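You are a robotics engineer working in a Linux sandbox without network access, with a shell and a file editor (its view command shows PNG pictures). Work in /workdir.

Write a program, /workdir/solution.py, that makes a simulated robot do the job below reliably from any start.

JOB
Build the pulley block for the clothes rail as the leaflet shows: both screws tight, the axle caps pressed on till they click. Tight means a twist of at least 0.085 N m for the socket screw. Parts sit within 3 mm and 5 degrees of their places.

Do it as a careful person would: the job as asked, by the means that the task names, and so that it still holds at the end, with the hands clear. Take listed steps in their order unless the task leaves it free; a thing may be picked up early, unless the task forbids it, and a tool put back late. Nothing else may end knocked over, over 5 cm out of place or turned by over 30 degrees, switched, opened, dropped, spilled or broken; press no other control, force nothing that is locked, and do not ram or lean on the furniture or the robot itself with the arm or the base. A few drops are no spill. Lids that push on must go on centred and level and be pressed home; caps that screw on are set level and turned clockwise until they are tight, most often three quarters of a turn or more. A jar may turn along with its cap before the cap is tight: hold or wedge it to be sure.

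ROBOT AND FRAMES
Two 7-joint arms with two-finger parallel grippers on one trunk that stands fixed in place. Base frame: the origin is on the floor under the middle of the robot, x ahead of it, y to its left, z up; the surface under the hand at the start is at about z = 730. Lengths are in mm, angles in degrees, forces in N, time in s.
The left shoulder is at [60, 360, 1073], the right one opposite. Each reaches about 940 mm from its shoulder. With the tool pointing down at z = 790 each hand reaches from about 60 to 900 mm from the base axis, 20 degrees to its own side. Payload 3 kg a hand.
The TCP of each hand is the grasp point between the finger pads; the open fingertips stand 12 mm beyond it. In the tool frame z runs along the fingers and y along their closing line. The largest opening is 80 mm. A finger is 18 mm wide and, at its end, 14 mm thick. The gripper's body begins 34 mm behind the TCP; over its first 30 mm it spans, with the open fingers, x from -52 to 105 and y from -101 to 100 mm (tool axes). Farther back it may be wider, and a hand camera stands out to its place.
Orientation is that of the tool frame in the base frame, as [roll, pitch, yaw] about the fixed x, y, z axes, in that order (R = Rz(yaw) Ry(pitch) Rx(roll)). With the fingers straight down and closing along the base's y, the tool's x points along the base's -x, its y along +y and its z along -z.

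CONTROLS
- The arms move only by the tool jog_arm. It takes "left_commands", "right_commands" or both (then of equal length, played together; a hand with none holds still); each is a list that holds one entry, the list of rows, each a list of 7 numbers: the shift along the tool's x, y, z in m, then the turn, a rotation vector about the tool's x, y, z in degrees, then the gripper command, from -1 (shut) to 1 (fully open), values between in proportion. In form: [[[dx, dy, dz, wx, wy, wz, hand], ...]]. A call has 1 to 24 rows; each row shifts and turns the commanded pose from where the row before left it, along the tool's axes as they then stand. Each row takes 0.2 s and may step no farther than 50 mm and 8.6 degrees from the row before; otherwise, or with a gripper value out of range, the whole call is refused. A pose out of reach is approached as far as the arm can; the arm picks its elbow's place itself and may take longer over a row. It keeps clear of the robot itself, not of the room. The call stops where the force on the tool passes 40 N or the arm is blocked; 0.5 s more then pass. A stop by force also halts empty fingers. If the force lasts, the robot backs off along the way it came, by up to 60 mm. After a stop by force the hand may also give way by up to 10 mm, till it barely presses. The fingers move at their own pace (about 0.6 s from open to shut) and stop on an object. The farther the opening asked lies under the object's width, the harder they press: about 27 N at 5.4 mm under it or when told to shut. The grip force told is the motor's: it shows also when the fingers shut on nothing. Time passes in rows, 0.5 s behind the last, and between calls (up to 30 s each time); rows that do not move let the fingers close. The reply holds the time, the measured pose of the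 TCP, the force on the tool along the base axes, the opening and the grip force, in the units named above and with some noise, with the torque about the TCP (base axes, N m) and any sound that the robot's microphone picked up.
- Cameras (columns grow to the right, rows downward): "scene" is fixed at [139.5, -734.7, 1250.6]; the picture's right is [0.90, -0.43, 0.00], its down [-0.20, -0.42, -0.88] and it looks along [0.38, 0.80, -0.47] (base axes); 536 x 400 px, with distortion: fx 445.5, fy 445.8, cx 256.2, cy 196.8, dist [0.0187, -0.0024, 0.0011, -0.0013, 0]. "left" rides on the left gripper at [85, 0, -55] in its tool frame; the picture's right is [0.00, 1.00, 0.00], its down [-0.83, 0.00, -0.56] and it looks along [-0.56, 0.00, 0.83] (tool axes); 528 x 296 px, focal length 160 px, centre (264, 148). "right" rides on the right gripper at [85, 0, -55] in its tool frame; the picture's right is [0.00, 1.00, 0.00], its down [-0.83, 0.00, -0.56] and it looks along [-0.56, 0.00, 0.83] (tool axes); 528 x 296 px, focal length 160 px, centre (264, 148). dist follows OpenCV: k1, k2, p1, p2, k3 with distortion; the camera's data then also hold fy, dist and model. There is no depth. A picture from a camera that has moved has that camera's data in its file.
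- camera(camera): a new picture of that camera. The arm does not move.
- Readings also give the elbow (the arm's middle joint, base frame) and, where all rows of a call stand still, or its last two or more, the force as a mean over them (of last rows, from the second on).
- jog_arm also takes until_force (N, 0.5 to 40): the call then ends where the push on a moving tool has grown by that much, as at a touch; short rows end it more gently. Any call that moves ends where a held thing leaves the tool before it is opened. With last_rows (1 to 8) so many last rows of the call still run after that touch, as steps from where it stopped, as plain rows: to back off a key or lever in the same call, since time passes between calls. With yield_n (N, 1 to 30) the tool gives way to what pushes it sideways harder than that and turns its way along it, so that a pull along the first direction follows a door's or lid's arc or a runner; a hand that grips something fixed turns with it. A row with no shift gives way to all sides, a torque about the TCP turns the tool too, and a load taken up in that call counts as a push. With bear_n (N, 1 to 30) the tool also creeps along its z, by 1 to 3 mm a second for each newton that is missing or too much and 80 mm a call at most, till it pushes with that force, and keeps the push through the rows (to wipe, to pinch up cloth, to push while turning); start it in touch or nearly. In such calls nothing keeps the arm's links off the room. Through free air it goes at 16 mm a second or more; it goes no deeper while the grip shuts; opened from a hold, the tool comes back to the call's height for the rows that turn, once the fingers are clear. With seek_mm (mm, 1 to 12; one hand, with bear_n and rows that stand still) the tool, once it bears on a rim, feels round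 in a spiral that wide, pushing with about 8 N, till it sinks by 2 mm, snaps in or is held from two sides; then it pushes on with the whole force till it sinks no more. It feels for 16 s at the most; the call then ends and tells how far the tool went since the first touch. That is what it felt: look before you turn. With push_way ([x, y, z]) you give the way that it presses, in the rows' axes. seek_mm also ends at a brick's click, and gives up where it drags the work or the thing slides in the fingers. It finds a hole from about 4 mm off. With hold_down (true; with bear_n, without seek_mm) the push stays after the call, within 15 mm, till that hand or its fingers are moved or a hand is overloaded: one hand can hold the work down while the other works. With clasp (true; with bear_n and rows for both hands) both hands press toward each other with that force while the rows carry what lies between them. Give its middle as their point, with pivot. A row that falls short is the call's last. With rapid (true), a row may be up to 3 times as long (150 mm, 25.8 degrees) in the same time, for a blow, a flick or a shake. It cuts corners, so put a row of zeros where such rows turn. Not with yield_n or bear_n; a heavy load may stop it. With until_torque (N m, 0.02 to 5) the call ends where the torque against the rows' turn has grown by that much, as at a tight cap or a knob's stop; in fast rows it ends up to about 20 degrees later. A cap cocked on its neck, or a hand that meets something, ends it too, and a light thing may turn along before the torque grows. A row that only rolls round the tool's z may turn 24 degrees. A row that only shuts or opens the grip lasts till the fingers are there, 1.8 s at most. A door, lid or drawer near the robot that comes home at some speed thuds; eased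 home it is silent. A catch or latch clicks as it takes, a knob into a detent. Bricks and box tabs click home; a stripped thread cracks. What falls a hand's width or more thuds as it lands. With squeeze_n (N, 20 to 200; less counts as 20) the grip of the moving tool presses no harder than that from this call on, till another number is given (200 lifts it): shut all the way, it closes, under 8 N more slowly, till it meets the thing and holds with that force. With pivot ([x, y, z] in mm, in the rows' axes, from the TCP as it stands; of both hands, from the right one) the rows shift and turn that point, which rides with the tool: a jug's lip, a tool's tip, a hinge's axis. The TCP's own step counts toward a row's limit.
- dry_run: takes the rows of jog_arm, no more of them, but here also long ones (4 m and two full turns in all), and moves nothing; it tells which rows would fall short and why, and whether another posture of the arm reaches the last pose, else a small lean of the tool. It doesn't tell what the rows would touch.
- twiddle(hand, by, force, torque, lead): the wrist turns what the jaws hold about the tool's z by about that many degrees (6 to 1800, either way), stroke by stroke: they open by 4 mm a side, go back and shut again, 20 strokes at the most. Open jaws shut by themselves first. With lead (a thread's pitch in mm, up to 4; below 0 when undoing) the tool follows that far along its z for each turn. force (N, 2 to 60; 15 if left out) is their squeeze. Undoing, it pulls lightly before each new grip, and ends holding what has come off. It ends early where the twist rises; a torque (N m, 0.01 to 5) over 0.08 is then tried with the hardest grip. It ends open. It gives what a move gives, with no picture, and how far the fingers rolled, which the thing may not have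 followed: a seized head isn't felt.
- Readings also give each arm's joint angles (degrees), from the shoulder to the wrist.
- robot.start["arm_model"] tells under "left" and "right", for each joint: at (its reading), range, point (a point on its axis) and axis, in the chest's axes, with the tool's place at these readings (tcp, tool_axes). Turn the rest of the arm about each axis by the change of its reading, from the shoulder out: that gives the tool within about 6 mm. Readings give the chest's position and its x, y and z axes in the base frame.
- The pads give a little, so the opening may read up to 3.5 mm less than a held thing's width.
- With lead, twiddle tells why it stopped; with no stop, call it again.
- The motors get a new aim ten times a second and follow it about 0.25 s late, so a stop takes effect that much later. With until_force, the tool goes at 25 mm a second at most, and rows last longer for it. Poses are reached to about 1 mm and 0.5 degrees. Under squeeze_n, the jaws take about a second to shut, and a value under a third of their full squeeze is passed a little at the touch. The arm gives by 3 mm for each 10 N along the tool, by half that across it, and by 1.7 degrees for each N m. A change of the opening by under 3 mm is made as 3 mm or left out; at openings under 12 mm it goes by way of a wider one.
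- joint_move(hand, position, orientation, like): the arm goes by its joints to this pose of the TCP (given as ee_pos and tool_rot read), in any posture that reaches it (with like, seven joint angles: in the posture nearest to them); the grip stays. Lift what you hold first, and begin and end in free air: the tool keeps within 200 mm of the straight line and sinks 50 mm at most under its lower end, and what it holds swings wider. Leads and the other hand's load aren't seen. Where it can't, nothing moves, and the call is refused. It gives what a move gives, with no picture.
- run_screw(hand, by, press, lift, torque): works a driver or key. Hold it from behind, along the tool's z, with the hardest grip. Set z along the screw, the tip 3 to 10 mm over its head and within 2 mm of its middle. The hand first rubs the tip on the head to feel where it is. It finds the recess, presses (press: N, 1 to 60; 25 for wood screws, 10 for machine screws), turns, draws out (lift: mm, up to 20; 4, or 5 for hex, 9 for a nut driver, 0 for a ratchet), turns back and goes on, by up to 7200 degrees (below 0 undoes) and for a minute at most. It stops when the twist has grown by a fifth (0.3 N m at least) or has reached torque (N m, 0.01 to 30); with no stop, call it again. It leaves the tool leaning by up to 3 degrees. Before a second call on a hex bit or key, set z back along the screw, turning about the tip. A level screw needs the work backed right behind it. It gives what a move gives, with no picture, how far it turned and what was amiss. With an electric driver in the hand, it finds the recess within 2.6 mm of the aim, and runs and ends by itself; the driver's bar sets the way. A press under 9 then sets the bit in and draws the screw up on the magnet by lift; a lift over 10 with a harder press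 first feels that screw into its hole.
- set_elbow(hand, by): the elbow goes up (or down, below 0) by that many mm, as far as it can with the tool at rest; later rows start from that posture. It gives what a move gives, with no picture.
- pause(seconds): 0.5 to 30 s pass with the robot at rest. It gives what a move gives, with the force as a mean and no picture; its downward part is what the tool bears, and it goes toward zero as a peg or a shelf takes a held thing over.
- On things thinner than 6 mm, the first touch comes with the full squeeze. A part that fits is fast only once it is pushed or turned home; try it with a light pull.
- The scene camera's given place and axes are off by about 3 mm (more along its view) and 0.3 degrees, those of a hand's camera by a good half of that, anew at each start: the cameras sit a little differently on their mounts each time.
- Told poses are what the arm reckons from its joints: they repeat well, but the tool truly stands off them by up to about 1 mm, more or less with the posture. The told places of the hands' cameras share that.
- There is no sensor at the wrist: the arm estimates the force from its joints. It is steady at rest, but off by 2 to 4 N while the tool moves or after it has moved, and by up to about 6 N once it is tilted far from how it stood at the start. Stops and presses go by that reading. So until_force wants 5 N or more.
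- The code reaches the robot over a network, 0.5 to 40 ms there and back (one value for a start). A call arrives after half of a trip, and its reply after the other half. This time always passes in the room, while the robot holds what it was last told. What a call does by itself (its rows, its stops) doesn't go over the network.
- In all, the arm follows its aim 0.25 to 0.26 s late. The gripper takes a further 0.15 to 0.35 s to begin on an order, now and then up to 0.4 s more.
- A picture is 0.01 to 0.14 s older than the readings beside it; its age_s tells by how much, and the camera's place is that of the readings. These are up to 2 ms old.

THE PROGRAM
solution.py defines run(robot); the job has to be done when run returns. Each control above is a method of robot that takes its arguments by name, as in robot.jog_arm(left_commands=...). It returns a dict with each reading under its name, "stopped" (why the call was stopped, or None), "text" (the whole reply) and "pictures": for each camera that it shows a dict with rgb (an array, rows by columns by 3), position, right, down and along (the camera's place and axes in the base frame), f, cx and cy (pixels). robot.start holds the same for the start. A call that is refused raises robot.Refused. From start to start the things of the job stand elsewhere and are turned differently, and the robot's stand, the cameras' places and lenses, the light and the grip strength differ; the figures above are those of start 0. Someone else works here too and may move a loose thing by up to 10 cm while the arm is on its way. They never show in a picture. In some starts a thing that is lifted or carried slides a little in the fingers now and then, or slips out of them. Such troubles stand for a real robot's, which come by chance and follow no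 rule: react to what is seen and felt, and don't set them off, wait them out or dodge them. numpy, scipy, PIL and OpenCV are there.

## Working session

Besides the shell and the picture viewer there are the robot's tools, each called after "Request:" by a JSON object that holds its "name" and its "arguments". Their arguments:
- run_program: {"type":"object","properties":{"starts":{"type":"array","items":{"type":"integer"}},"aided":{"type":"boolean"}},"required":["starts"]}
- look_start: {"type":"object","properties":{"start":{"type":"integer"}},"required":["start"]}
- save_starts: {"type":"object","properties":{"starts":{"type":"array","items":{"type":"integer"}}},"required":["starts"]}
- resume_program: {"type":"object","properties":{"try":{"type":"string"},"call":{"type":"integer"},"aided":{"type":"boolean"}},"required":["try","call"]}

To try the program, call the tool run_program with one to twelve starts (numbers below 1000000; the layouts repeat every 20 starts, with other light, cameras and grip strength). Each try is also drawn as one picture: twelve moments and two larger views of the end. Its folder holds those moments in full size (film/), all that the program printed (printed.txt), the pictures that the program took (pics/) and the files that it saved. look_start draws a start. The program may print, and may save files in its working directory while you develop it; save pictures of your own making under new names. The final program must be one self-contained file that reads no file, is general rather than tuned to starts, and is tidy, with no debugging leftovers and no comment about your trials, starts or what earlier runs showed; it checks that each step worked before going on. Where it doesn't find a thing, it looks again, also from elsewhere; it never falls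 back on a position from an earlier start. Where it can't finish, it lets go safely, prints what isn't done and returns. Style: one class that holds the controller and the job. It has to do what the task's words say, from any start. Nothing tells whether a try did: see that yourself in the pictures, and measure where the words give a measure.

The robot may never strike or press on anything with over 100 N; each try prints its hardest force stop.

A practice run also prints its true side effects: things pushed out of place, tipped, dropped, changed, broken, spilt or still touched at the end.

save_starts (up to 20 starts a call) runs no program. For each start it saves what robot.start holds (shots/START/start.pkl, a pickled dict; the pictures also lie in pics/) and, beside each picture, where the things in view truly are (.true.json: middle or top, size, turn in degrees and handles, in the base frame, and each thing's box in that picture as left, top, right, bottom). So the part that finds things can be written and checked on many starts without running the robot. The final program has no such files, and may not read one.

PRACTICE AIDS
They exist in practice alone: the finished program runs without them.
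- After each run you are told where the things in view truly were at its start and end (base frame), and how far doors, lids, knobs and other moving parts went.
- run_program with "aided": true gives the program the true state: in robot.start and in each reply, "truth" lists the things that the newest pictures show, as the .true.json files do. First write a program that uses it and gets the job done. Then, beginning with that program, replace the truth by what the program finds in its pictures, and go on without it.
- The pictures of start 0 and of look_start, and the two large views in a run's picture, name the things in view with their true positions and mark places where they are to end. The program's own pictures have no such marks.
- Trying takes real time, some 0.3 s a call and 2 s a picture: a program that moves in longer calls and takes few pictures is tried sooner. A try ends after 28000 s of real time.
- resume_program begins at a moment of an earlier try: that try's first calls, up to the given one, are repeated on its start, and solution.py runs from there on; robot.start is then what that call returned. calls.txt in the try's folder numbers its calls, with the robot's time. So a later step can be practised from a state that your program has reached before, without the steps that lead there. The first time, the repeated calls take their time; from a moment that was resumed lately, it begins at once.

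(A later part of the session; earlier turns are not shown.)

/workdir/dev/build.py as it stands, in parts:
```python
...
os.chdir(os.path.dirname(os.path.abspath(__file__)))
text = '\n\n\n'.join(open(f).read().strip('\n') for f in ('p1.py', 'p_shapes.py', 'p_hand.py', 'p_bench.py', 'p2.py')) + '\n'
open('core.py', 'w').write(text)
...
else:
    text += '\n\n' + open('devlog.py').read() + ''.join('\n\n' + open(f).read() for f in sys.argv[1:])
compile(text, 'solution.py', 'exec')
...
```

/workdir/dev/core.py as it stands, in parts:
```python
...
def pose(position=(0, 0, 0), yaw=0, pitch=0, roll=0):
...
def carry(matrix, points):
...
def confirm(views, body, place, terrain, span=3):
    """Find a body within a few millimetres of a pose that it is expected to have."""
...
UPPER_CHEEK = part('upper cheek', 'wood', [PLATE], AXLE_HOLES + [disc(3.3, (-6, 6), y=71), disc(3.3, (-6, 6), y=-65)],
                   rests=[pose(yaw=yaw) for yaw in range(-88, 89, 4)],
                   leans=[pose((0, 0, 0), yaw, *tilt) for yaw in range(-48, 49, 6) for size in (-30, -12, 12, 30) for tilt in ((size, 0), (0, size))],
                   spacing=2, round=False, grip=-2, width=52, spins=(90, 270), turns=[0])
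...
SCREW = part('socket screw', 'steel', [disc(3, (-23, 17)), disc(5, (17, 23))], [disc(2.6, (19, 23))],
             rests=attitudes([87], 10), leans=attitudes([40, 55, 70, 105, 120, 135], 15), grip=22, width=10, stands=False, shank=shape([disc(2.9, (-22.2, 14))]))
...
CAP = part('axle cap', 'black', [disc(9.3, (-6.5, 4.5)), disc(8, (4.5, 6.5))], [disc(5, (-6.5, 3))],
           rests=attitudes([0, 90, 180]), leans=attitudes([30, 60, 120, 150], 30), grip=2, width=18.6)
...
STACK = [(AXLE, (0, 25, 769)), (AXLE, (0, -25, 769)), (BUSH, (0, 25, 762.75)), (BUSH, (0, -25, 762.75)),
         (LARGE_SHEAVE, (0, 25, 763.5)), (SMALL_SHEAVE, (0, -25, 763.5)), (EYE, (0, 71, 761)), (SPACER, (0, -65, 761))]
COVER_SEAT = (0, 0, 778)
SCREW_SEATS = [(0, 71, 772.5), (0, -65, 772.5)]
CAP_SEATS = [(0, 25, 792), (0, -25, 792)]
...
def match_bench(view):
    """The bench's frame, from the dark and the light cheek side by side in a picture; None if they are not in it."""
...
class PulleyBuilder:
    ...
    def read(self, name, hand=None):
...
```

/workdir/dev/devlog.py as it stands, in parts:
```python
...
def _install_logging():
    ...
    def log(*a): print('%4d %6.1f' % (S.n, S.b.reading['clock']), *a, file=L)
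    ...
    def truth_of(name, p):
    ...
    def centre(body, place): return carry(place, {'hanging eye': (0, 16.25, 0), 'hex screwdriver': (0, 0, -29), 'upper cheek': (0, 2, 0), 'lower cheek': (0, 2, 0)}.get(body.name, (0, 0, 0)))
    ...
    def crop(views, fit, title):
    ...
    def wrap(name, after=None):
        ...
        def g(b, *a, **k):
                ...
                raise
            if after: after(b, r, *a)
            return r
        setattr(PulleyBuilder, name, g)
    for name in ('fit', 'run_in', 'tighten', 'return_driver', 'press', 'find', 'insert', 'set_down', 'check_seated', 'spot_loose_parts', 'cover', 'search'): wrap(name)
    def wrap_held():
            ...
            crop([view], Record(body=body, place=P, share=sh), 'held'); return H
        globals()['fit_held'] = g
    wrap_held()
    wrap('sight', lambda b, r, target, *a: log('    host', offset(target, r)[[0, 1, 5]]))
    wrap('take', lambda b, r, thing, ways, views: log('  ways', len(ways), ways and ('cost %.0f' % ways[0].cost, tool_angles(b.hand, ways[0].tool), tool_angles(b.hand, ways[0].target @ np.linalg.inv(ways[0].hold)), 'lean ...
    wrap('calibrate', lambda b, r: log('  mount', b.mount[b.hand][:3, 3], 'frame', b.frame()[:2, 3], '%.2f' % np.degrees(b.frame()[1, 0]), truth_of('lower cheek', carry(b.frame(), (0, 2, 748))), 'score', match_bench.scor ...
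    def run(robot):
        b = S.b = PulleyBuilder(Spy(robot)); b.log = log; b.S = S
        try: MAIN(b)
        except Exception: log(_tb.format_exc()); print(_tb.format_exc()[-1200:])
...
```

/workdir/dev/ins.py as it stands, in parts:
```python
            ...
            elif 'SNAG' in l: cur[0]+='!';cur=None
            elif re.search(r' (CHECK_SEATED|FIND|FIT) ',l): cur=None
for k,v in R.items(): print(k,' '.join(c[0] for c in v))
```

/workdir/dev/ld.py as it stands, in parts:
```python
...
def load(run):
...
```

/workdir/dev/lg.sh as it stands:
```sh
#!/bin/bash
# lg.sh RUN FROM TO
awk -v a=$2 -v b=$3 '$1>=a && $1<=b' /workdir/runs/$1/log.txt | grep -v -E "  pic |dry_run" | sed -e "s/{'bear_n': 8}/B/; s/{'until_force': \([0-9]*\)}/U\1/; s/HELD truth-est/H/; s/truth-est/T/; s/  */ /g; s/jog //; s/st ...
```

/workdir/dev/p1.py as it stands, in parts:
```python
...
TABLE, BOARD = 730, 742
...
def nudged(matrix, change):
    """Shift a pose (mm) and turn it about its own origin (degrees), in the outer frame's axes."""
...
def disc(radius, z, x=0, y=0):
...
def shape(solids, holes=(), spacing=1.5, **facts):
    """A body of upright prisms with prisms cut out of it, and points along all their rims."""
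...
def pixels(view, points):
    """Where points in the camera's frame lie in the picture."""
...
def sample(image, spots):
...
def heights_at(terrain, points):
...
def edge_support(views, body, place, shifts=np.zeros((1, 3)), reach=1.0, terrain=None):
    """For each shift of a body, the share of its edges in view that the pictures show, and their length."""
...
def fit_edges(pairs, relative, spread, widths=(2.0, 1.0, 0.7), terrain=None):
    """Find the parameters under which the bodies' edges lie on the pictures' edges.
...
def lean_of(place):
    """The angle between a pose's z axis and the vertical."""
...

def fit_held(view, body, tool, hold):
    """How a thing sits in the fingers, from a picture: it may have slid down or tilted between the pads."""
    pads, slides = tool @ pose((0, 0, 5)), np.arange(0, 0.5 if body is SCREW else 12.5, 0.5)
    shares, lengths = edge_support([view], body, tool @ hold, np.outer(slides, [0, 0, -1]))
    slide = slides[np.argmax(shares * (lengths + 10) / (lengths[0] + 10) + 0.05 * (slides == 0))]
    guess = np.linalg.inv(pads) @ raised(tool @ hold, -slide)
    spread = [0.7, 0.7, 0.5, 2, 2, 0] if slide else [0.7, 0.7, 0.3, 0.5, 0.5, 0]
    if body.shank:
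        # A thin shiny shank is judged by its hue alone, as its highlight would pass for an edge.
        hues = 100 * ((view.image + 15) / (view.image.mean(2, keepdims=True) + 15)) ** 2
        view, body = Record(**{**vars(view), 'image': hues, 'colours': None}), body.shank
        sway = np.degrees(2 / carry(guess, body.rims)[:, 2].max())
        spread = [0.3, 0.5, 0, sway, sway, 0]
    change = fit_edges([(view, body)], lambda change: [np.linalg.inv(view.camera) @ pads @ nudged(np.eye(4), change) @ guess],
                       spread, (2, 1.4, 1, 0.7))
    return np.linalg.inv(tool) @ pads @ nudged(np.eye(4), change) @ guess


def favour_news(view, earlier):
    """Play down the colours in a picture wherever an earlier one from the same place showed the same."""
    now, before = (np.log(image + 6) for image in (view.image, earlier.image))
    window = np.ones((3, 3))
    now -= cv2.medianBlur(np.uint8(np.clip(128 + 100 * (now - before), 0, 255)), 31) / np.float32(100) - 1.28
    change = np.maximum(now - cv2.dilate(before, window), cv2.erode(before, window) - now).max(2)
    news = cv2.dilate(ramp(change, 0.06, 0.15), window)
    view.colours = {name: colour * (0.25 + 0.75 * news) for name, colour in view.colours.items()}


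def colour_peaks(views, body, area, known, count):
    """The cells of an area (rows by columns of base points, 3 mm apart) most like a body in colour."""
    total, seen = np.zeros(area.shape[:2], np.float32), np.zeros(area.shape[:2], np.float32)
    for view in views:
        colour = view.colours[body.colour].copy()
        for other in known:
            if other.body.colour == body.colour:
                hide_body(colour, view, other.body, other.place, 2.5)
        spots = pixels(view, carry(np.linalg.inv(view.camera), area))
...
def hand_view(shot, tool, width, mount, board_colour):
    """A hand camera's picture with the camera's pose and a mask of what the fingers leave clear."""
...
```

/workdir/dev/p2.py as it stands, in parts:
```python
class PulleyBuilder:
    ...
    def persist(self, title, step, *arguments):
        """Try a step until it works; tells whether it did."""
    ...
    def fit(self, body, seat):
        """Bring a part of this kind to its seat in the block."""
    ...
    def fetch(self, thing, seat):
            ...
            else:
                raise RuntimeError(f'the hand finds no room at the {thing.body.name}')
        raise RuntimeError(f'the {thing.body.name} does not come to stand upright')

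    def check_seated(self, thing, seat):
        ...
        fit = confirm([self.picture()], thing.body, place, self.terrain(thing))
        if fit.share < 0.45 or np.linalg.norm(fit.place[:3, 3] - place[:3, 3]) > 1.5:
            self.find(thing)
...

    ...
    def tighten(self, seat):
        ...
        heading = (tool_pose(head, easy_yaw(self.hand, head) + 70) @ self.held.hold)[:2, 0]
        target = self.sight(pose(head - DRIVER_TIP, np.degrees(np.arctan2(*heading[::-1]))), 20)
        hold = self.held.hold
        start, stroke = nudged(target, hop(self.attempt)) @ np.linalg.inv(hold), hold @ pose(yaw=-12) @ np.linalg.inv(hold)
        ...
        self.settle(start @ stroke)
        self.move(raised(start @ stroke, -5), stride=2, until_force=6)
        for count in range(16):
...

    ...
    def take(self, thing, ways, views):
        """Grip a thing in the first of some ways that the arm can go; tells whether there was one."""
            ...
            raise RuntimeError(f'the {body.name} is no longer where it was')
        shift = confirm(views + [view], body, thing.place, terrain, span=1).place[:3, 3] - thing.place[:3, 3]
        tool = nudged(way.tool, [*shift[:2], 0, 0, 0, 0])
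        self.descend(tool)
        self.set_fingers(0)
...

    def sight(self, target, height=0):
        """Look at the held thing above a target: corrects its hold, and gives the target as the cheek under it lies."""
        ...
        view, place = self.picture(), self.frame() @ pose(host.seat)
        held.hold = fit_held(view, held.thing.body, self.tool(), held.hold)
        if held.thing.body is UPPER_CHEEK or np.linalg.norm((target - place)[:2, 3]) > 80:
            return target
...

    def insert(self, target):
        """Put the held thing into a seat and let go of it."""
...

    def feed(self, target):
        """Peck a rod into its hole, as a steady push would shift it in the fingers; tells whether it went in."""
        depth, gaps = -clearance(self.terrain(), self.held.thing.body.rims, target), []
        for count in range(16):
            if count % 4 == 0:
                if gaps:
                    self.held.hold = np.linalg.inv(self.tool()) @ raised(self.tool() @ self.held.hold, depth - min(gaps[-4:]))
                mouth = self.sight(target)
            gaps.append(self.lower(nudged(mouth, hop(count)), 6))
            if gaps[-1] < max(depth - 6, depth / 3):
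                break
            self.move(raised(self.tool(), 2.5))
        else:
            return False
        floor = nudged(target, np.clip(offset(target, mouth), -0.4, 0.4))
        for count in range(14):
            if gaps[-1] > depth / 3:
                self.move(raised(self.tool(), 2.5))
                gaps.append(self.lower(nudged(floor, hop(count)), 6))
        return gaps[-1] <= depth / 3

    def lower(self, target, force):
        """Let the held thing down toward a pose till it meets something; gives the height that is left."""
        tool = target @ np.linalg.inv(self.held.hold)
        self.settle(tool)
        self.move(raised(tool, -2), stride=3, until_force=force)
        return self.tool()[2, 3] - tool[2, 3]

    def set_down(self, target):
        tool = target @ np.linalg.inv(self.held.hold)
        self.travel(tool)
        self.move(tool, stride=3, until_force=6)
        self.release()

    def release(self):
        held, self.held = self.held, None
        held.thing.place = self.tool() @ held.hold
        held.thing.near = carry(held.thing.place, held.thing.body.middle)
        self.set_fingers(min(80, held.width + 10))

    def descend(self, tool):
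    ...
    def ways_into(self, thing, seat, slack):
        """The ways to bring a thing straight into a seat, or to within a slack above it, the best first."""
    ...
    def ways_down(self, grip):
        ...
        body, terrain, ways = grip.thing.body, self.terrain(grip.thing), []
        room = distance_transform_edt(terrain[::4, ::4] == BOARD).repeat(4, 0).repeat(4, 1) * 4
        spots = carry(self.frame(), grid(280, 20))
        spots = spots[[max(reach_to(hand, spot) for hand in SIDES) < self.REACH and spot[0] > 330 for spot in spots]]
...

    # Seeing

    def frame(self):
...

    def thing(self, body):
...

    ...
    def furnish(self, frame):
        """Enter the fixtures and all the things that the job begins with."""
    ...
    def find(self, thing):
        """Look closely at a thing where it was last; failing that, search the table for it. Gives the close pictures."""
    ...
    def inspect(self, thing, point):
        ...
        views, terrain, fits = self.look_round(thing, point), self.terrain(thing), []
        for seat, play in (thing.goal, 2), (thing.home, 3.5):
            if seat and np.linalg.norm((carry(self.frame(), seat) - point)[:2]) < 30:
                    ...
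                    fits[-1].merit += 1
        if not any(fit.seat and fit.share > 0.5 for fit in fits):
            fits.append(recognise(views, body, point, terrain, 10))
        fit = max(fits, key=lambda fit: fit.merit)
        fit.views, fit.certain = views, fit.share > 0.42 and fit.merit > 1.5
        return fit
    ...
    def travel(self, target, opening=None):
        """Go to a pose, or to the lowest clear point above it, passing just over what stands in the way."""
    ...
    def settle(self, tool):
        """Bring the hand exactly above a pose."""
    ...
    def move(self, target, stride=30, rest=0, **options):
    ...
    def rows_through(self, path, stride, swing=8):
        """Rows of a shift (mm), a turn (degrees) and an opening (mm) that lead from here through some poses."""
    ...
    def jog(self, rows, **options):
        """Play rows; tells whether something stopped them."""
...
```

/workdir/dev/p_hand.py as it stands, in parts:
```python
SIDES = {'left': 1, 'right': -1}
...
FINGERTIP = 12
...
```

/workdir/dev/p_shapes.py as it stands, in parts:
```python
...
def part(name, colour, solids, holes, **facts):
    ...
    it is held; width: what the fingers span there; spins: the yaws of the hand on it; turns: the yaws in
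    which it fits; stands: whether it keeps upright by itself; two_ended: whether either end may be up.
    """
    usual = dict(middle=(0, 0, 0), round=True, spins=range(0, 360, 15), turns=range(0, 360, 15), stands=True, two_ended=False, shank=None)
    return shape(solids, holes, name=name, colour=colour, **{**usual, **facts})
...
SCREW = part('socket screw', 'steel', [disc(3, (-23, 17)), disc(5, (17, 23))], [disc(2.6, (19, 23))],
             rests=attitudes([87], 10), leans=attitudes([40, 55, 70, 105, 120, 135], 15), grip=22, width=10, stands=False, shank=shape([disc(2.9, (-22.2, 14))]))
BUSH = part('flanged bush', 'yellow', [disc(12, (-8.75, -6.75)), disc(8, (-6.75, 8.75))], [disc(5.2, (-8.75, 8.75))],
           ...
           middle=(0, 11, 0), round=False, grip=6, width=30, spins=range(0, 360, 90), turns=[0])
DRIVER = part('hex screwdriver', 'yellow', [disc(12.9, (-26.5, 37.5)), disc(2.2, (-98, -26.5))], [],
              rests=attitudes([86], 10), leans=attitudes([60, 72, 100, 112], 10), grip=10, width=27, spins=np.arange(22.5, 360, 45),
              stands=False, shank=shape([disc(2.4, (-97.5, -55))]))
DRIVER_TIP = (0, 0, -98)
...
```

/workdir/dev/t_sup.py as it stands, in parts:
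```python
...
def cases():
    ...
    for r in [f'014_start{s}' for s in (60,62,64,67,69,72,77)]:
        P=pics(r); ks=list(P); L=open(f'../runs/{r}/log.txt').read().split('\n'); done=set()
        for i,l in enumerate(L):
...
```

```bash
cd /workdir/dev; cat > t_empty.py <<'E'
from rp import *
import sys,collections
R=collections.defaultdict(list)
ALL=STACK+[(UPPER_CHEEK,COVER_SEAT)]+[(SCREW,s) for s in SCREW_SEATS]+[(CAP,s) for s in CAP_SEATS]
for r in sys.argv[1:]:
    P=pics(r); L=open(f'../runs/{r}/log.txt').read().split('\n')
    for i,l in enumerate(L):
        if 'CHECK_SEATED' in l:
            n=int(l.split()[0]); seat=eval(l[l.index('('):]); k=[j for j,(b,s) in enumerate(ALL) if s==seat and b.name in l]
            if not k or k[0]+1>=len(ALL): continue
            p=P[min(x for x in P if x>n)]; V=view(p); b,s=ALL[k[0]+1]
            f=confirm([V],b,p['frame']@pose(s),terrain(p)); R[b.name].append('%.2f/%.1f'%(f.share,np.linalg.norm(f.place[:3,3]-carry(p['frame'],s))))
for k,v in R.items(): print(k,' '.join(v).replace('0.','.'))
E
python3 t_empty.py 014_start64 014_start67 014_start69 014_start77 017_start109 017_start112
```

```text
axle .20/2.0 .17/4.4 .21/4.0 .25/4.7 .05/5.3 .12/1.8
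flanged bush .17/3.8 .05/2.4 .18/6.1 .06/4.8 .19/3.2 .08/6.2 .09/6.4 .06/3.8 .18/5.8 .06/5.2 .19/4.2 .13/2.9
large sheave .12/3.2 .12/4.5 .11/4.4 .08/4.6 .12/3.4 .14/3.6
small sheave .18/1.3 .21/1.6 .19/.9 .21/1.6 .19/1.3 .22/4.2
hanging eye .21/4.3 .21/1.9 .19/1.4 .08/3.8 .23/1.8 .18/1.5
spacer .00/4.2 .13/3.6 .00/4.2 .10/3.7 .00/4.2 .00/4.2
upper cheek .15/2.7 .26/5.6 .15/2.2 .15/1.9 .15/.6 .15/1.3
socket screw .20/2.4 .00/4.2 .21/3.3 .00/4.2 .18/3.0 .00/4.2 .19/2.1 .00/4.2 .21/2.9 .00/4.2 .18/3.6 .00/4.2
axle cap .01/.9 .10/3.2 .11/3.6 .11/3.4 .00/4.2 .06/4.7 .00/2.2 .10/3.5 .00/4.2 .00/4.0
```

```bash
cd /workdir/dev; cp p2.py p2_v2.py; cp p1.py p1_v2.py; python3 - <<'E'
import re
def sub(path, old, new):
    s=open(path).read(); assert s.count(old)==1,(path,old,s.count(old)); open(path,'w').write(s.replace(old,new))
def between(path,a,b,new):
    s=open(path).read(); i=s.index(a); j=s.index(b,i); open(path,'w').write(s[:i]+new+s[j:])

between('p1.py','def fit_held(','def favour_news(','''def fit_held(view, body, tool, hold):
    """How a thing sits in the fingers, from a picture: it may have slid down between the pads and tilted."""
    pads, slides = tool @ pose((0, 0, 5)), np.r_[0, np.arange(2.5, 12.5, 0.5)]
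    shares, lengths = edge_support([view], body, tool @ hold, np.outer(slides, [0, 0, -1]))
    slide = slides[np.argmax(shares * (lengths + 10) / (lengths[0] + 10) + 0.05 * (slides == 0))]
    guess = np.linalg.inv(pads) @ raised(tool @ hold, -slide)
    change = fit_edges([(view, body)], lambda change: [np.linalg.inv(view.camera) @ pads @ nudged(np.eye(4), change) @ guess],
                       [0.7, 0.7, 0.5, 2, 2, 0] if slide else [0.7, 0.7, 0, 0, 0, 0], (2, 1.4, 1, 0.7))
    return np.linalg.inv(tool) @ pads @ nudged(np.eye(4), change) @ guess


def fit_tip(view, body, tool, hold, slack):
    """How a thin rod sits in the fingers, from where a picture shows its tip.

    The rod is told by being unlike its background, as its highlight would pass for an edge. A swing
    toward or away from the camera is harder to see than one across, and counts only beyond a slack.
    """
    logs = np.log(view.image + 6) - np.log(cv2.medianBlur(np.uint8(view.image), 15) + 6.0)
    bright = logs.mean(2)
    unlike = np.float32(np.tanh(np.hypot(np.linalg.norm(logs - bright[..., None], axis=2) / 0.12, bright / 0.5)))
    to_camera, (radius, end) = np.linalg.inv(view.camera) @ tool, body.tip
    pivot, tip = carry(hold, [(0, 0, body.grip), (0, 0, end)])
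    ways = np.array([np.cross(hold[:3, 2], [0, 1, 0]), [0, 1, 0]])
    swings = np.mgrid[-9:10:0.2, -4:4:0.2].reshape(2, -1).T
    around = np.mgrid[-6:6.1:0.5, -6:6.1:0.5].reshape(2, -1).T
    outside = np.hypot(around[:, 0], 1.3 * np.minimum(around[:, 1], 0)) - radius * view.focal / carry(to_camera, tip)[2]
    pattern = -outside * np.exp(-0.5 * (outside / 1.2) ** 2) * np.where(around[:, 1] > 0, 0.4, 1)
    pattern /= np.where(pattern > 0, pattern[pattern > 0].sum(), -pattern[pattern < 0].sum())
    likeness = sample(unlike, pixels(view, carry(to_camera, tip + swings @ ways))[:, None] + around) @ pattern
    swing = swings[np.argmax(likeness - 0.001 * (swings ** 2).sum(1))]
    fit_tip.last = swing, likeness.max()  # DEV
    turn = np.cross(tip - pivot, swing * (np.abs(swing) > [slack, 0.7]) @ ways) / np.sum((tip - pivot) ** 2)
    return nudged(pose(pivot), [0, 0, 0, *np.degrees(turn)]) @ pose(-pivot) @ hold


''')
sub('p_shapes.py',"two_ended=False, shank=None)","two_ended=False, tip=None,\n                 clear=0.42)")
sub('p_shapes.py',"two_ended: whether either end may be up.","two_ended: whether either end may be up;\n    tip: the radius and the height of a thin end; clear: the share of its edges that a good picture shows.")
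sub('p_shapes.py',"grip=22, width=10, stands=False, shank=shape([disc(2.9, (-22.2, 14))]))","grip=19.3, width=10, stands=False,\n             tip=(3, -22), clear=0.34)")
sub('p_shapes.py',"[disc(12.9, (-26.5, 37.5)), disc(2.2, (-98, -26.5))]","[disc(13.2, (-26.5, 35)), disc(10.8, (35, 40)), disc(2.2, (-98, -26.5))]")
sub('p_shapes.py',"shank=shape([disc(2.4, (-97.5, -55))]))","tip=(2.4, -96.3))")

sub('p2.py',"if fit.share < 0.45 or np.linalg.norm(fit.place[:3, 3] - place[:3, 3]) > 1.5:","if fit.share < thing.body.clear or np.linalg.norm(fit.place[:3, 3] - place[:3, 3]) > 2:")
sub('p2.py',"for seat, play in (thing.goal, 2), (thing.home, 3.5):","for seat, play in (thing.goal, 2.6), (thing.home, 3.5):")
sub('p2.py',"if not any(fit.seat and fit.share > 0.5 for fit in fits):","if not any(fit.seat and fit.share > body.clear + 0.08 for fit in fits):")
sub('p2.py',"fit.share > 0.42 and fit.merit > 1.5","fit.share > (body.clear if fit.seat else 0.42) and fit.merit > 1.4")
sub('p2.py','''        shift = confirm(views + [view], body, thing.place, terrain, span=1).place[:3, 3] - thing.place[:3, 3]
        tool = nudged(way.tool, [*shift[:2], 0, 0, 0, 0])
''','''        if thing.seat and not body.stands:
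            shift = carry(self.frame(), thing.seat) - thing.place[:3, 3]
        else:
            shift = (confirm(views + [view], body, thing.place, terrain, span=1).place - thing.place)[:3, 3] * [1, 1, 0]
        tool = nudged(way.tool, [*shift, 0, 0, 0])
''')
sub('p2.py','''        target = self.sight(pose(head - DRIVER_TIP, np.degrees(np.arctan2(*heading[::-1]))), 20)
''','''        target = pose(head - DRIVER_TIP, np.degrees(np.arctan2(*heading[::-1])))
        on_cheek = nudged(target, [*self.frame()[:2, 0] * 14, -6, 0, 0, 0])
        self.travel(on_cheek @ np.linalg.inv(self.held.hold))
        self.note_slide(self.lower(on_cheek, 6, stride=1.2))
        target = self.sight(target, 20, slack=1 if self.attempt else 2.5)
''')
sub('p2.py',"self.move(raised(start @ stroke, -5), stride=2, until_force=6)","self.move(raised(start @ stroke, -5), stride=1, until_force=6)")
sub('p2.py','def sight(self, target, height=0):','def sight(self, target, height=0, slack=np.inf):')
sub('p2.py','''        held.hold = fit_held(view, held.thing.body, self.tool(), held.hold)
''','''        if held.thing.body.tip:
            held.hold = fit_tip(view, held.thing.body, self.tool(), held.hold, slack)
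        else:
            held.hold = fit_held(view, held.thing.body, self.tool(), held.hold)
''')
between('p2.py','    def feed(self','    def set_down(','''    def feed(self, target):
        """Peck a rod gently into its hole, as a steady push would tilt it in the fingers; tells whether it went in."""
        depth = -clearance(self.terrain(), self.held.thing.body.rims, target)
        entered = max(depth - 6, depth / 3)
        for count, slack in (5, np.inf), (9, 1), (20, 1):
            mouth = self.sight(target, depth + 20, slack)
            self.move(raised(mouth, depth + 9) @ np.linalg.inv(self.held.hold))
            place, gap = self.peck(mouth, count, entered)
            if gap < entered:
                return gap < depth / 3 or self.peck(place, 12, depth / 3)[1] < depth / 3
            self.note_slide(gap - depth)
        return False

    def peck(self, target, count, enough):
        """Try the held rod at and round a pose till it sinks to some height above it; gives the last pose and the least height."""
        axes, gaps = pose(yaw=tool_angles(self.hand, self.tool())[0]), []
        for index in range(count):
            self.move(raised(self.tool(), 2.5 * (index > 0)))
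            place = nudged(target, [*carry(axes, hop(index)[:3] * [1.3, 0.8, 0]), 0, 0, 0])
            gaps.append(self.lower(place, 5 + self.attempt % 3, stride=1))
            if gaps[-1] < enough:
                break
        return place, min(gaps)

    def note_slide(self, gap):
        """Correct the hold of a rod that stands on something while it should still be a gap above it."""
        if gap > 1.5:
            self.held.hold = np.linalg.inv(self.tool()) @ raised(self.tool() @ self.held.hold, -gap - 0.5)

    def lower(self, target, force, stride=3):
        """Let the held thing down toward a pose till it meets something; gives the height that is left."""
        tool = target @ np.linalg.inv(self.held.hold)
        self.settle(tool)
        self.move(raised(tool, -2), stride=stride, until_force=force)
        return self.tool()[2, 3] - tool[2, 3]

    def drag(self, thing):
        """Draw a thing that the fingers cannot get round toward open ground, with the fingertips pressed on it."""
        start, end = self.way_to_drag(thing)
        self.travel(start, 0)
        self.settle(start)
        self.move(raised(start, -3), stride=1.5, until_force=6)
        if abs(self.tool()[2, 3] - start[2, 3]) > 2.5:
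            raise RuntimeError(f'the fingertips missed the {thing.body.name}')
        start = raised(self.tool(), -1.5)
        self.jog(self.rows_through([start, nudged(start, end)], 3), until_force=15)
        thing.near = thing.near + 0.8 * (self.tool() - start)[:3, 3]

''')
sub('p2.py','''                raise RuntimeError(f'the hand finds no room at the {thing.body.name}')
''','''                self.drag(thing)
''')
sub('p2.py','''    # Seeing
''','''    def way_to_drag(self, thing):
        """A pose of the shut fingers on a thing's top and the step that brings the thing into the most room."""
        body, terrain = thing.body, self.terrain(thing)
        rims, near, points = carry(thing.place, body.rims), widened(terrain, 2), hand_points(0, 0)
        top = rims[rims[:, 2] > rims[:, 2].max() - 1].mean(0)
        room = room_on(np.maximum(terrain, BOARD) == BOARD)
        steps = [np.r_[carry(pose(yaw=yaw), (length, 0, 0)), 0, 0, 0] for yaw in range(0, 360, 15) for length in (25, 45)]
        steps.sort(key=lambda step: -np.minimum(heights_at(room, rims + step[:3]), 40).mean())
        sunk, parts = min(0, clearance(terrain, body.rims, thing.place)), np.linspace(0, 1, 6)
        yaws = easy_yaw(self.hand, top) + np.arange(-135, 136, 15)
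        for step in steps:
            if all(clearance(terrain, body.rims, nudged(thing.place, step * part)) > sunk - 1.5 for part in parts[2:]):
                for x, y, yaw in itertools.product((0, 7, -7), (0, 11, -11), sorted(yaws, key=lambda yaw: abs(yaw - yaws[9]))):
                    start = tool_pose(top, yaw) @ pose((x, y, -FINGERTIP))
                    if all(clearance(near, points, nudged(start, step * part)) > 1.5 for part in parts):
                        return start, step
        raise RuntimeError(f'the hand finds no room at the {body.name}')

    # Seeing
''')
sub('p2.py',"        room = distance_transform_edt(terrain[::4, ::4] == BOARD).repeat(4, 0).repeat(4, 1) * 4\n","        room = room_on(terrain == BOARD)\n")
sub('p2.py',"start, end = self.way_to_drag(thing)","start, step = self.way_to_drag(thing)")
sub('p2.py',"nudged(start, end)], 3)","nudged(start, step)], 3)")
open('p_hand.py','a').write('''

def room_on(free):
    """For each cell of a terrain, how far it is from the nearest one that is not free."""
    return distance_transform_edt(free[::4, ::4]).repeat(4, 0).repeat(4, 1) * 4
''')

sub('devlog.py',"""        globals()['fit_held'] = g
""","""        globals()['fit_held'] = g
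        f2 = fit_tip
        def g2(view, body, tool, hold, slack):
            H = f2(view, body, tool, hold, slack); P = tool @ H
            log('    tip', body.name, g2.last[0], '%.2f' % g2.last[1], 'slack', slack, 'lean %.1f' % lean_of(P), truth_of(body.name, centre(body, P)))
            crop([view], Record(body=body, place=P, share=g2.last[1]), 'tip'); return H
        globals()['fit_tip'] = g2
""")
sub('devlog.py',"'cover', 'search'): wrap(name)","'cover', 'search', 'drag'): wrap(name)")
sub('devlog.py',"wrap('sight', lambda b, r, target, *a:","wrap('sight', lambda b, r, target, *a, **k:")
sub('devlog.py',"""            if after: after(b, r, *a)
""","""            if after: after(b, r, *a)
""")
E
cat > x_state.py <<'E'
import glob as _glob, os as _os
from PIL import Image as _Image
BODY = {b.name: b for b in (LOWER_CHEEK, UPPER_CHEEK, AXLE, SCREW, BUSH, LARGE_SHEAVE, SMALL_SHEAVE, SPACER, CAP, EYE, DRIVER)}


def restore(b, points):
    """points: (run, call); picks the one whose clock matches"""
    for run, call in points:
        rows = [l.split() for l in open(f'/workdir/runs/{run}/log.txt') if l.split()[:1] == [str(call)]]
        if abs(float(rows[0][1]) - b.reading['clock']) < 0.3: break
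    else: raise Exception('no match %s' % b.reading['clock'])
    L = _pickle.load(open(f'/workdir/runs/{run}/pics.pkl', 'rb'))
    fs = sorted((f for f in _glob.glob(f'/workdir/runs/{run}/pics/*.png') if not _os.path.basename(f).startswith('000_')), key=lambda f: (int(_os.path.basename(f).split('_')[0]), f))
    for p, f in zip(L, fs): p['file'] = f
    nxt = next(p for p in L if p['n'] > call)
    b.hand = [p for p in L if p['n'] <= call][-1]['hand']
    first = {h: [p for p in L if p['hand'] == h] for h in SIDES}
    for h in SIDES:
        q = [p for p in first[h] if p['colour'] is not None][0]
        b.frames[h], b.mount[h], b.board_colour[h] = q['frame'], q['mount'], q['colour']
        k = [i for i, p in enumerate(first[h]) if p is q][0]
        b.first_views[h] = []
        for p in first[h][k - 6:k - 3]:
            shot = {**{k: np.array(v) if isinstance(v, list) else v for k, v in p['shot'].items()}, 'rgb': np.array(_Image.open(p['file']).convert('RGB'))}
            b.first_views[h].append(hand_view(shot, p['tool'], p['width'], q['mount'], q['colour']))
        b.opening[h] = b.read('width', h)
    b.furnish(b.frames['left'])
    ALL = STACK + [(UPPER_CHEEK, COVER_SEAT)] + [(SCREW, s) for s in SCREW_SEATS] + [(CAP, s) for s in CAP_SEATS]
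    for t, (name, place) in zip(b.things, nxt['things']):
        t.place, t.seat = place, None
        if place is not None:
            t.near = carry(place, t.body.middle)
            for body, seat in ALL + [(t.body, t.home)] * bool(t.home):
                if body is t.body and np.linalg.norm(carry(b.frame(), seat) - place[:3, 3]) < 3:
                    t.seat = seat; t.goal = None if seat == t.home else seat
    b.attempt = 0; match_bench.score = 0
    b.log('restored', run, call, [(t.body.name[:5], t.seat) for t in b.things])
E
cat > x_screw.py <<'E'
POINTS = [('017_start100', 224), ('017_start104', 223), ('017_start117', 246), ('017_start112', 212), ('017_start109', 249)]
LIMIT = 2500
def MAIN(b):
    restore(b, POINTS)
    screws = [t for t in b.things if t.body is SCREW]
    for k in range(6):
        t, seat = screws[k % 2], SCREW_SEATS[(k // 2 + k) % 2]
        t.goal = seat
        if not b.persist('in', b.fit, SCREW, seat): return
        def back():
            if not b.held:
                t.goal = seat; views = b.find(t); b.take(t, b.ways_into(t, t.home, 0), views)
            b.insert(b.held.target); t.goal = None; t.seat = t.home
        if not b.persist('back', back): return
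E
python3 build.py x_state.py x_screw.py; python3 mock.py 0 1 2>&1 | tail -3; grep -E "^ *(223|224) " ../runs/017_start100/log.txt | cut -c1-100; sed -n 222,225p ../runs/017_start100/calls.txt
```

```text
1432 lines
    logs = np.log(view.image + 6) - np.log(cv2.medianBlur(np.uint8(view.image), 15) + 6.0)
                  ^^^^^^^^^^
AttributeError: 'types.SimpleNamespace' object has no attribute 'image'
 223  316.6   jog r 3  [475.8   0.1 813.8] [90.2  0.   0. ] F [0.5, -1.2, -2.0] Mz -0.29 w 61.5  
 224  316.6   pic 66 right
 224  316.6     confirm 1 upper cheek [474.5   2.  778.5] moved [0.3 0.2 0.5] lean 0 share 0.52 meri
 224  316.6 FIT right socket screw (0, 71, 772.5)
 224  316.6 FIND right socket screw
222 315.5 s jog_arm
223 316.6 s jog_arm
224 316.7 s camera
225 318.7 s jog_arm
```

```bash
cd /workdir/dev; sed -i "s/^POINTS = .*/POINTS = [('017_start100', 223), ('017_start104', 222), ('017_start117', 245), ('017_start112', 211), ('017_start109', 248)]/" x_screw.py; python3 build.py x_state.py x_screw.py; cat mock.py; for p in "100 223" "104 222" "117 245" "112 211" "109 248"; do set -- $p; sed -n ${2}p ../runs/017_start$1/calls.txt; done
```

```text
1432 lines
"""Crude kinematic stand-in to exercise the job logic."""
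import core,sys
from t_plan import *
class Mock:
    Refused=ValueError
    def __init__(s,L,slip=0,seed=0):
        w=world(L); s.F=w.frame(); s.ground=w.ground; s.obj=[Record(body=t.body,place=t.place.copy()) for t in w.things]
        s.T={h:tool_pose((480,250*SIDES[h],1000)) for h in SIDES}; s.w={h:80 for h in SIDES}; s.held=None; s.t=0; s.tw=0; s.rng=np.random.default_rng(seed); s.slip=slip; s.pics=0
        s.start=s.read(None)
    def read(s,stop,text=''):
        r=dict(stopped=stop,text=text,clock=s.t)
        for h in SIDES: r.update({h+'_ee_pos':s.T[h][:3,3],h+'_tool_rot':Rotation.from_matrix(s.T[h][:3,:3]).as_euler('xyz',degrees=True),h+'_width':s.w[h],h+'_moment':[0,0,s.tw]})
        return r
    def dry_run(s,**k): return dict(text='every row is in reach')
    def ter(s,o):
        t=s.ground.copy()
        for p in s.obj:
            if p is not o: stamp(t,p.body,p.place)
        return t
    def seat(s,o):
        for b,p in STACK+[(UPPER_CHEEK,COVER_SEAT)]+CHEEKS+RACKED+[(SCREW,q) for q in SCREW_SEATS]+[(CAP,q) for q in CAP_SEATS]:
            q=carry(s.F,p)
            if b is o.body and np.linalg.norm((q-o.place[:3,3])[:2])<2 and (lean_of(o.place)<5 or b.two_ended and lean_of(o.place)>175): return q
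    def rest(s,o,rand=False):
        q=None if rand else s.seat(o)
        if q is not None: o.place=pose(q,np.degrees(np.arctan2(o.place[1,0],o.place[0,0]))); return
        if rand: a=o.body.rests[s.rng.integers(len(o.body.rests))]; o.place=nudged(a,[*(o.place[:3,3]+s.rng.normal(0,12,3)),0,0,0])
        else:
            z=o.place[:3,2]; l=min({round(lean_of(a)) for a in o.body.rests},key=lambda l:abs(l-lean_of(o.place)))
            o.place=pose(o.place[:3,3],np.degrees(np.arctan2(z[1],z[0]) if l%180 else np.arctan2(-o.place[0,1],o.place[1,1])),l)
        o.place=raised(o.place,-clearance(s.ter(o),o.body.rims,o.place))
    def jog_arm(s,until_force=None,bear_n=None,seek_mm=None,push_way=None,**k):
        (key,(rows,)),=k.items(); h=key.split('_')[0]; assert 1<=len(rows)<=24; s.t+=.5; text=''
        for r in rows:
            r=np.array(r); s.t+=.2; pure=not r[3:5].any()
            assert np.linalg.norm(r[:3])<=.05 and np.linalg.norm(r[3:6])<=(24.001 if pure else 8.6) and -1<=r[6]<=1,r
            s.T[h]=s.T[h]@nudged(np.eye(4),[*r[:3]*1000,*r[3:6]]); op=(r[6]+1)*40; T=s.T[h]
            if s.held:
                o=s.held; o.place=T@o.hold; q=s.seat(o)
                if op>s.w[h]: s.held=None; s.w[h]=op; s.rest(o)
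                elif until_force and q is not None and o.place[2,3]<q[2]: s.T[h]=raised(T,q[2]-o.place[2,3]); return s.read('force')
                elif not until_force and not bear_n and np.linalg.norm(r[:2])>.005 and s.rng.random()<s.slip:
                    s.held=None; s.w[h]=0; s.rest(o,True); print('   DROP',o.body.name,o.place[:3,3],round(lean_of(o.place))); return s.read('left')
                s.tw=s.tw+.02 if bear_n else 0
            else:
                ys=np.arange(-s.w[h]/2,s.w[h]/2,.25); P=np.array([[x,y,z] for x in (-4,0,4) for z in range(-4,12) for y in ys]); new=op
                if op<s.w[h]:
                  for o in s.obj:
                    ins=distance(o.body,carry(np.linalg.inv(o.place)@T,P))<0
                    if ins.any():
                        new=np.ptp(P[ins,1]); 
                        if not (o.body is SCREW and T[2,3]<798.6 and s.seat(o) is not None and s.seat(o)[2]>770): s.held=o; o.hold=np.linalg.inv(T)@o.place
                s.w[h]=new
                if until_force and new==0 and 797<T[2,3]<802 and s.seat(Record(body=SCREW,place=pose(T[:3,3]))) is not None: return s.read('force')
                if until_force and until_force>15: return s.read('force','heard: snap')
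        return s.read(None)
def attach(m):
    def near(body,p,span):
        c=[o for o in m.obj if o.body is body and np.linalg.norm((carry(o.place,body.middle)-p)[:2])<span]
        return c[0] if c else None
    def F(body,place,ok): return Record(body=body,place=place.copy(),middle=carry(place,body.middle),share=.7*ok,merit=6*ok,seat=None,level=True)
    def confirm(views,body,place,terrain,span=3):
        o=near(body,carry(place,body.middle),4); ok=o is not None and abs(lean_of(o.place)-lean_of(place))<6 and abs(o.place[2,3]-place[2,3])<7
        return F(body,nudged(place,[*(o.place-place)[:3,3],0,0,0]) if ok else place,ok)
    def recognise(views,body,p,terrain,span):
        o=near(body,p,span*1.3); return F(body,o.place if o else pose(p),o is not None)
    core.confirm,core.recognise=confirm,recognise; core.fit_held=lambda v,b,t,h:h; core.hide_body=lambda *a:0; core.favour_news=lambda *a:0; core.settle_on_edges=lambda v,b,p,*a:F(b,p,1)
    class B(PulleyBuilder):
        def picture(s): m.pics+=1; return Record(clear=0,tool=s.tool())
        def find_bench(s): s.frames={h:m.F for h in SIDES}; s.furnish(m.F)
        def calibrate(s): s.first_views[s.hand]=s.survey(s.SURVEY)
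        def candidates(s,views,thing,count,least):
            body=thing.body
            return [F(body,o.place,1) for o in m.obj if o.body is body and all(t.place is None or np.linalg.norm(t.place[:3,3]-o.place[:3,3])>12 for t in s.things if t.body is body and t is not thing)]
    return B(m)
if __name__=='__main__':
    Ls=layouts(); slip=float(sys.argv[1])
    for k in map(int,sys.argv[2:]):
        m=Mock(Ls[k%20],slip,k); t=time.time(); print('==',k); attach(m).build(); print('   robot %.0fs pics %d cpu %.0f'%(m.t,m.pics,time.time()-t),flush=True)
223 316.6 s jog_arm
222 346.1 s jog_arm
245 355.7 s jog_arm
211 306.7 s jog_arm
248 378.9 s jog_arm
```

Request:
{"name": "resume_program", "arguments": {"try": "017_start100", "call": 223, "aided": true}}

```text
start 100: the program ran to its end; ended at 892 s after 491 calls; force stops 0; side effects: none; picture: runs/018_start100/film.png
truly, at the start (base frame, mm): upper cheek middle [573.0, 1.0, 758.0], turned -90.0 degrees; axle middle [395.0, 165.0, 769.0], turned -90.0 degrees; flanged bush middle [277.0, 128.0, 751.0], turned 54.0 degrees; large sheave middle [606.0, 285.0, 749.0], turned -171.0 degrees; axle middle [450.0, 165.0, 769.0], turned -90.0 degrees; flanged bush middle [376.0, -12.0, 751.0], turned 100.0 degrees; small sheave middle [585.0, 192.0, 749.0], turned 137.0 degrees; hanging eye middle [471.0, 339.0, 741.0], turned -49.0 degrees; spacer middle [364.0, -314.0, 741.0], turned 142.0 degrees; axle cap middle [306.0, -115.0, 748.0], turned -177.0 degrees; socket screw middle [445.0, -165.0, 769.0], turned -90.0 degrees; axle cap middle [483.0, -209.0, 748.0], turned 33.0 degrees; socket screw middle [495.0, -165.0, 769.0], turned -90.0 degrees; hex screwdriver middle [540.0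, -255.0, 815.0], turned -90.0 degrees; pulley leaflet middle [768.0, -39.0, 863.0], turned -86.0 degrees; lower cheek middle [475.0, 1.0, 748.0], turned -90.0 degrees
truly, at the end (base frame, mm): upper cheek middle [476.0, 14.0, 782.0], turned -87.0 degrees; axle middle [476.0, -12.0, 772.0], turned -77.0 degrees; axle middle [475.0, 38.0, 774.0], turned -95.0 degrees; spacer middle [476.0, -51.0, 762.0], turned 127.0 degrees; axle cap middle [306.0, -115.0, 748.0], turned -177.0 degrees; socket screw middle [445.0, -139.0, 758.0], turned -112.0 degrees; axle cap middle [483.0, -209.0, 748.0], turned 33.0 degrees; socket screw middle [373.0, -216.0, 746.0], turned 62.0 degrees; hex screwdriver middle [540.0, -255.0, 815.0], turned -90.0 degrees; pulley board middle [445.0, 0.0, 760.0], turned -90.0 degrees; lower cheek middle [475.0, 16.0, 752.0], turned -90.0 degrees
Trying to in: the socket screw does not go into its seat
Trying to in: the socket screw does not go into its seat
Trying to in: the socket screw does not go into its seat
Trying to in: the right hand did not get through
```

```bash
cd /workdir; dev/lg.sh 018_start100 0 150 150 | grep -E "tip|U[5-7].*H |host|SNAG|INSERT|FIT|confirm 1" | sed -e 's/F \[[^]]*\] //; s/socket screw//' | head -70
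```

```text
 0 316.6 FIT right  (0, 71, 772.5)
 7 326.1 confirm 1  [444.2 -164.1 768.5] moved [-0.2 0.4 -0.2] share 0.50 merit 2.3 T [0.8 -0.9 0.5] tilt 0 yaw -90
 10 329.7 INSERT right 
 13 333.6 tip  [0.2 -0.6] 0.30 slack inf lean 0.0 T [0.3 -0.5 0.2] tilt 3 yaw -90
 13 333.6 host [-0. -0. 0.3]
 17 341.3 r 24 U5 [474.5 72. 818.1] [75.1 -10.1 0. ] w 8.8 H [0.8 -0.8 -0.6] tilt 3 yaw -90 
 18 346.3 r 23 U5 [475.2 71.4 798.1] [75.1 -10.1 0.1] w 8.8 H [-0.8 -0.2 -0.6] tilt 0 yaw -89 STOP
 22 349.3 confirm 1  [473.1 69.3 772.5] moved [-1.3 -1.5 0. ] share 0.36 merit 0.5 T [0.9 0.7 -0.5] tilt 0 yaw -89
 31 363.5 confirm 1  [475.4 70. 772.2] moved [0.2 0.3 -0.1] share 0.80 merit 4.8 T [-1.4 -0. -0.2] tilt 0 yaw -89
 34 367.1 INSERT left 
 37 371.0 tip  [9.8 0.8] 0.32 slack inf lean 1.1 T [0.1 4.1 0.1] tilt 16 yaw -90
 37 371.0 host [0. 0. 0.]
 40 375.2 l 24 U5 [446.1 -165.4 813.5] [-90. 0.2 -1. ] w 8.8 H [-0. 4.8 1. ] tilt 17 yaw -90 STOP
 43 378.4 l 24 U5 [446. -164.1 813.2] [-90. -0.3 -1.1] w 8.8 H [0.1 4.7 1.3] tilt 17 yaw -90 STOP
 46 382.0 l 24 U5 [445.9 -165.9 813.1] [-90. 0.2 -1. ] w 8.8 H [0.2 5.3 0.4] tilt 19 yaw -90 STOP
 49 385.4 l 23 U5 [447. -165.7 812.7] [-90. -0.3 -1.1] w 8.8 H [-0.9 5.3 0.8] tilt 19 yaw -90 STOP
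 52 391.9 l 23 U5 [444.8 -163. 792.3] [-90. 0.4 -1.5] w 8.8 H [-0.5 10.3 3.2] tilt 34 yaw -89 
 53 393.3 FIT left  (0, -65, 772.5)
 63 410.2 confirm 1  [493.9 -164.3 768.7] moved [0. 0.3 -0.2] share 0.55 merit 2.8 T [1.1 -0.7 0.3] tilt 0 yaw -90
 65 413.3 INSERT right 
 68 416.0 tip  [-1.2 -0.8] 0.49 slack inf lean 0.9 T [0.7 -0.4 0.4] tilt 2 yaw -90
 68 416.0 host [0. 0. 0.]
 71 420.3 r 24 U5 [475. -63.7 832.5] [74.9 -9.9 1. ] w 8.8 H [0.4 -0.1 -0.3] tilt 1 yaw -90 STOP
 74 423.2 r 24 U5 [473.9 -64.6 832.4] [74.9 -9.9 1. ] w 8.8 H [0.5 -0.2 -0.2] tilt 1 yaw -90 STOP
 77 426.4 r 24 U5 [475.2 -64.6 832.5] [74.4 -9.9 1. ] w 8.8 H [0.2 -0.2 -0.3] tilt 1 yaw -90 STOP
 80 429.2 r 24 U5 [473.4 -62.5 832.7] [74.7 -10.1 1.3] w 8.8 H [0.1 -0.4 -0.5] tilt 1 yaw -90 STOP
 83 432.2 r 24 U5 [475.5 -65.5 832.6] [74.7 -10.1 1.3] w 8.8 H [-0. -0.4 -0.4] tilt 1 yaw -90 STOP
 86 434.1 tip  [5.8 0.8] 0.51 slack 1 lean 8.0 T [1.6 1.8 -0.1] tilt 1 yaw -90
 86 434.1 host [0.6 -1.7 -0.1]
 90 439.9 r 24 U5 [475.2 -66.5 832.4] [74.9 -17.9 -0.1] w 8.8 H [0.9 2. -0.1] tilt 8 yaw -90 STOP
 93 442.9 r 24 U5 [474.1 -66.7 832.4] [74.9 -17.9 -0.1] w 8.8 H [1. 2.2 -0.1] tilt 8 yaw -90 STOP
 96 446.1 r 24 U5 [475.5 -67.1 832.4] [74.8 -18.4 -0.1] w 8.8 H [1.5 2.4 -0.1] tilt 8 yaw -90 STOP
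 99 449.0 r 24 U5 [474.9 -65.4 832.6] [74.8 -17.9 -0.1] w 8.8 H [1.2 1.9 -0.3] tilt 8 yaw -90 STOP
 102 452.1 r 24 U5 [474.8 -68. 832.5] [75.2 -17.9 0.4] w 8.8 H [1.5 2.4 -0.2] tilt 8 yaw -89 STOP
 105 455.3 r 24 U5 [475.3 -64.7 832.6] [74.8 -18.4 -0.1] w 8.8 H [0.7 2. -0.3] tilt 8 yaw -90 STOP
 108 458.3 r 24 U5 [473.8 -66.6 832.6] [74.8 -17.9 -0.1] w 8.8 H [1.3 2.1 -0.3] tilt 8 yaw -90 STOP
 111 461.3 r 24 U5 [475.4 -68.1 832.6] [74.8 -17.9 -0.1] w 8.8 H [0.7 2.6 -0.3] tilt 8 yaw -90 STOP
 114 464.2 r 24 U5 [475.4 -63.6 832.7] [74.8 -17.9 -0.1] w 8.8 H [0.7 2.1 0.6] tilt 8 yaw -90 STOP
 117 466.2 tip  [-7.2 0.2] 0.54 slack 1 lean 10.3 T [0.3 -0.7 0.1] tilt 8 yaw -89
 117 466.2 host [1.3 3.5 0.6]
 120 471.0 r 24 U5 [475.6 -60.3 832.7] [75.6 -8. 0.3] w 8.8 H [-0.1 -1.3 -0.5] tilt 3 yaw -89 STOP
 123 473.9 r 24 U5 [475.3 -60.8 832.7] [75.6 -8. 0.3] w 8.8 H [0.2 -0.8 0.5] tilt 3 yaw -89 STOP
 126 476.7 r 24 U5 [476.8 -59.6 832.8] [75.7 -8. -0.2] w 8.8 H [0.5 -0.9 0.4] tilt 3 yaw -89 STOP
 129 479.8 r 24 U5 [475.1 -59.5 832.7] [75.7 -8. -0.2] w 8.8 H [0.2 -1. 0.5] tilt 3 yaw -89 STOP
 132 482.6 r 24 U5 [475.6 -62. 832.4] [75.7 -8. -0.2] w 8.8 H [-0.3 -0.5 -0.2] tilt 3 yaw -89 STOP
 135 485.8 r 24 U5 [476.6 -58.8 832.7] [75.6 -8.1 0.2] w 8.8 H [-0.2 -0.8 0.5] tilt 3 yaw -89 STOP
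 138 488.6 r 24 U5 [474.5 -60.1 832.6] [75.7 -8.1 -0.2] w 8.8 H [-0.2 -1.5 0.6] tilt 3 yaw -89 STOP
 141 491.8 r 24 U5 [477.4 -61.5 832.4] [75.6 -8. 0.2] w 8.8 H [0.1 -1.1 -0.2] tilt 3 yaw -88 STOP
 144 494.8 r 24 U5 [475. -57.6 832.5] [75.6 -8.1 -0.2] w 8.8 H [0.3 -1. 0.7] tilt 3 yaw -88 STOP
 147 497.6 r 24 U5 [475.6 -62.5 832.4] [75.6 -8. 0.2] w 8.8 H [-0.1 -1.1 -0.2] tilt 3 yaw -88 STOP
 150 500.7 r 24 U5 [476.7 -59.8 832.5] [75.6 -8.1 -0.3] w 8.8 H [-0.5 -0.8 -0.3] tilt 3 yaw -88 STOP
```

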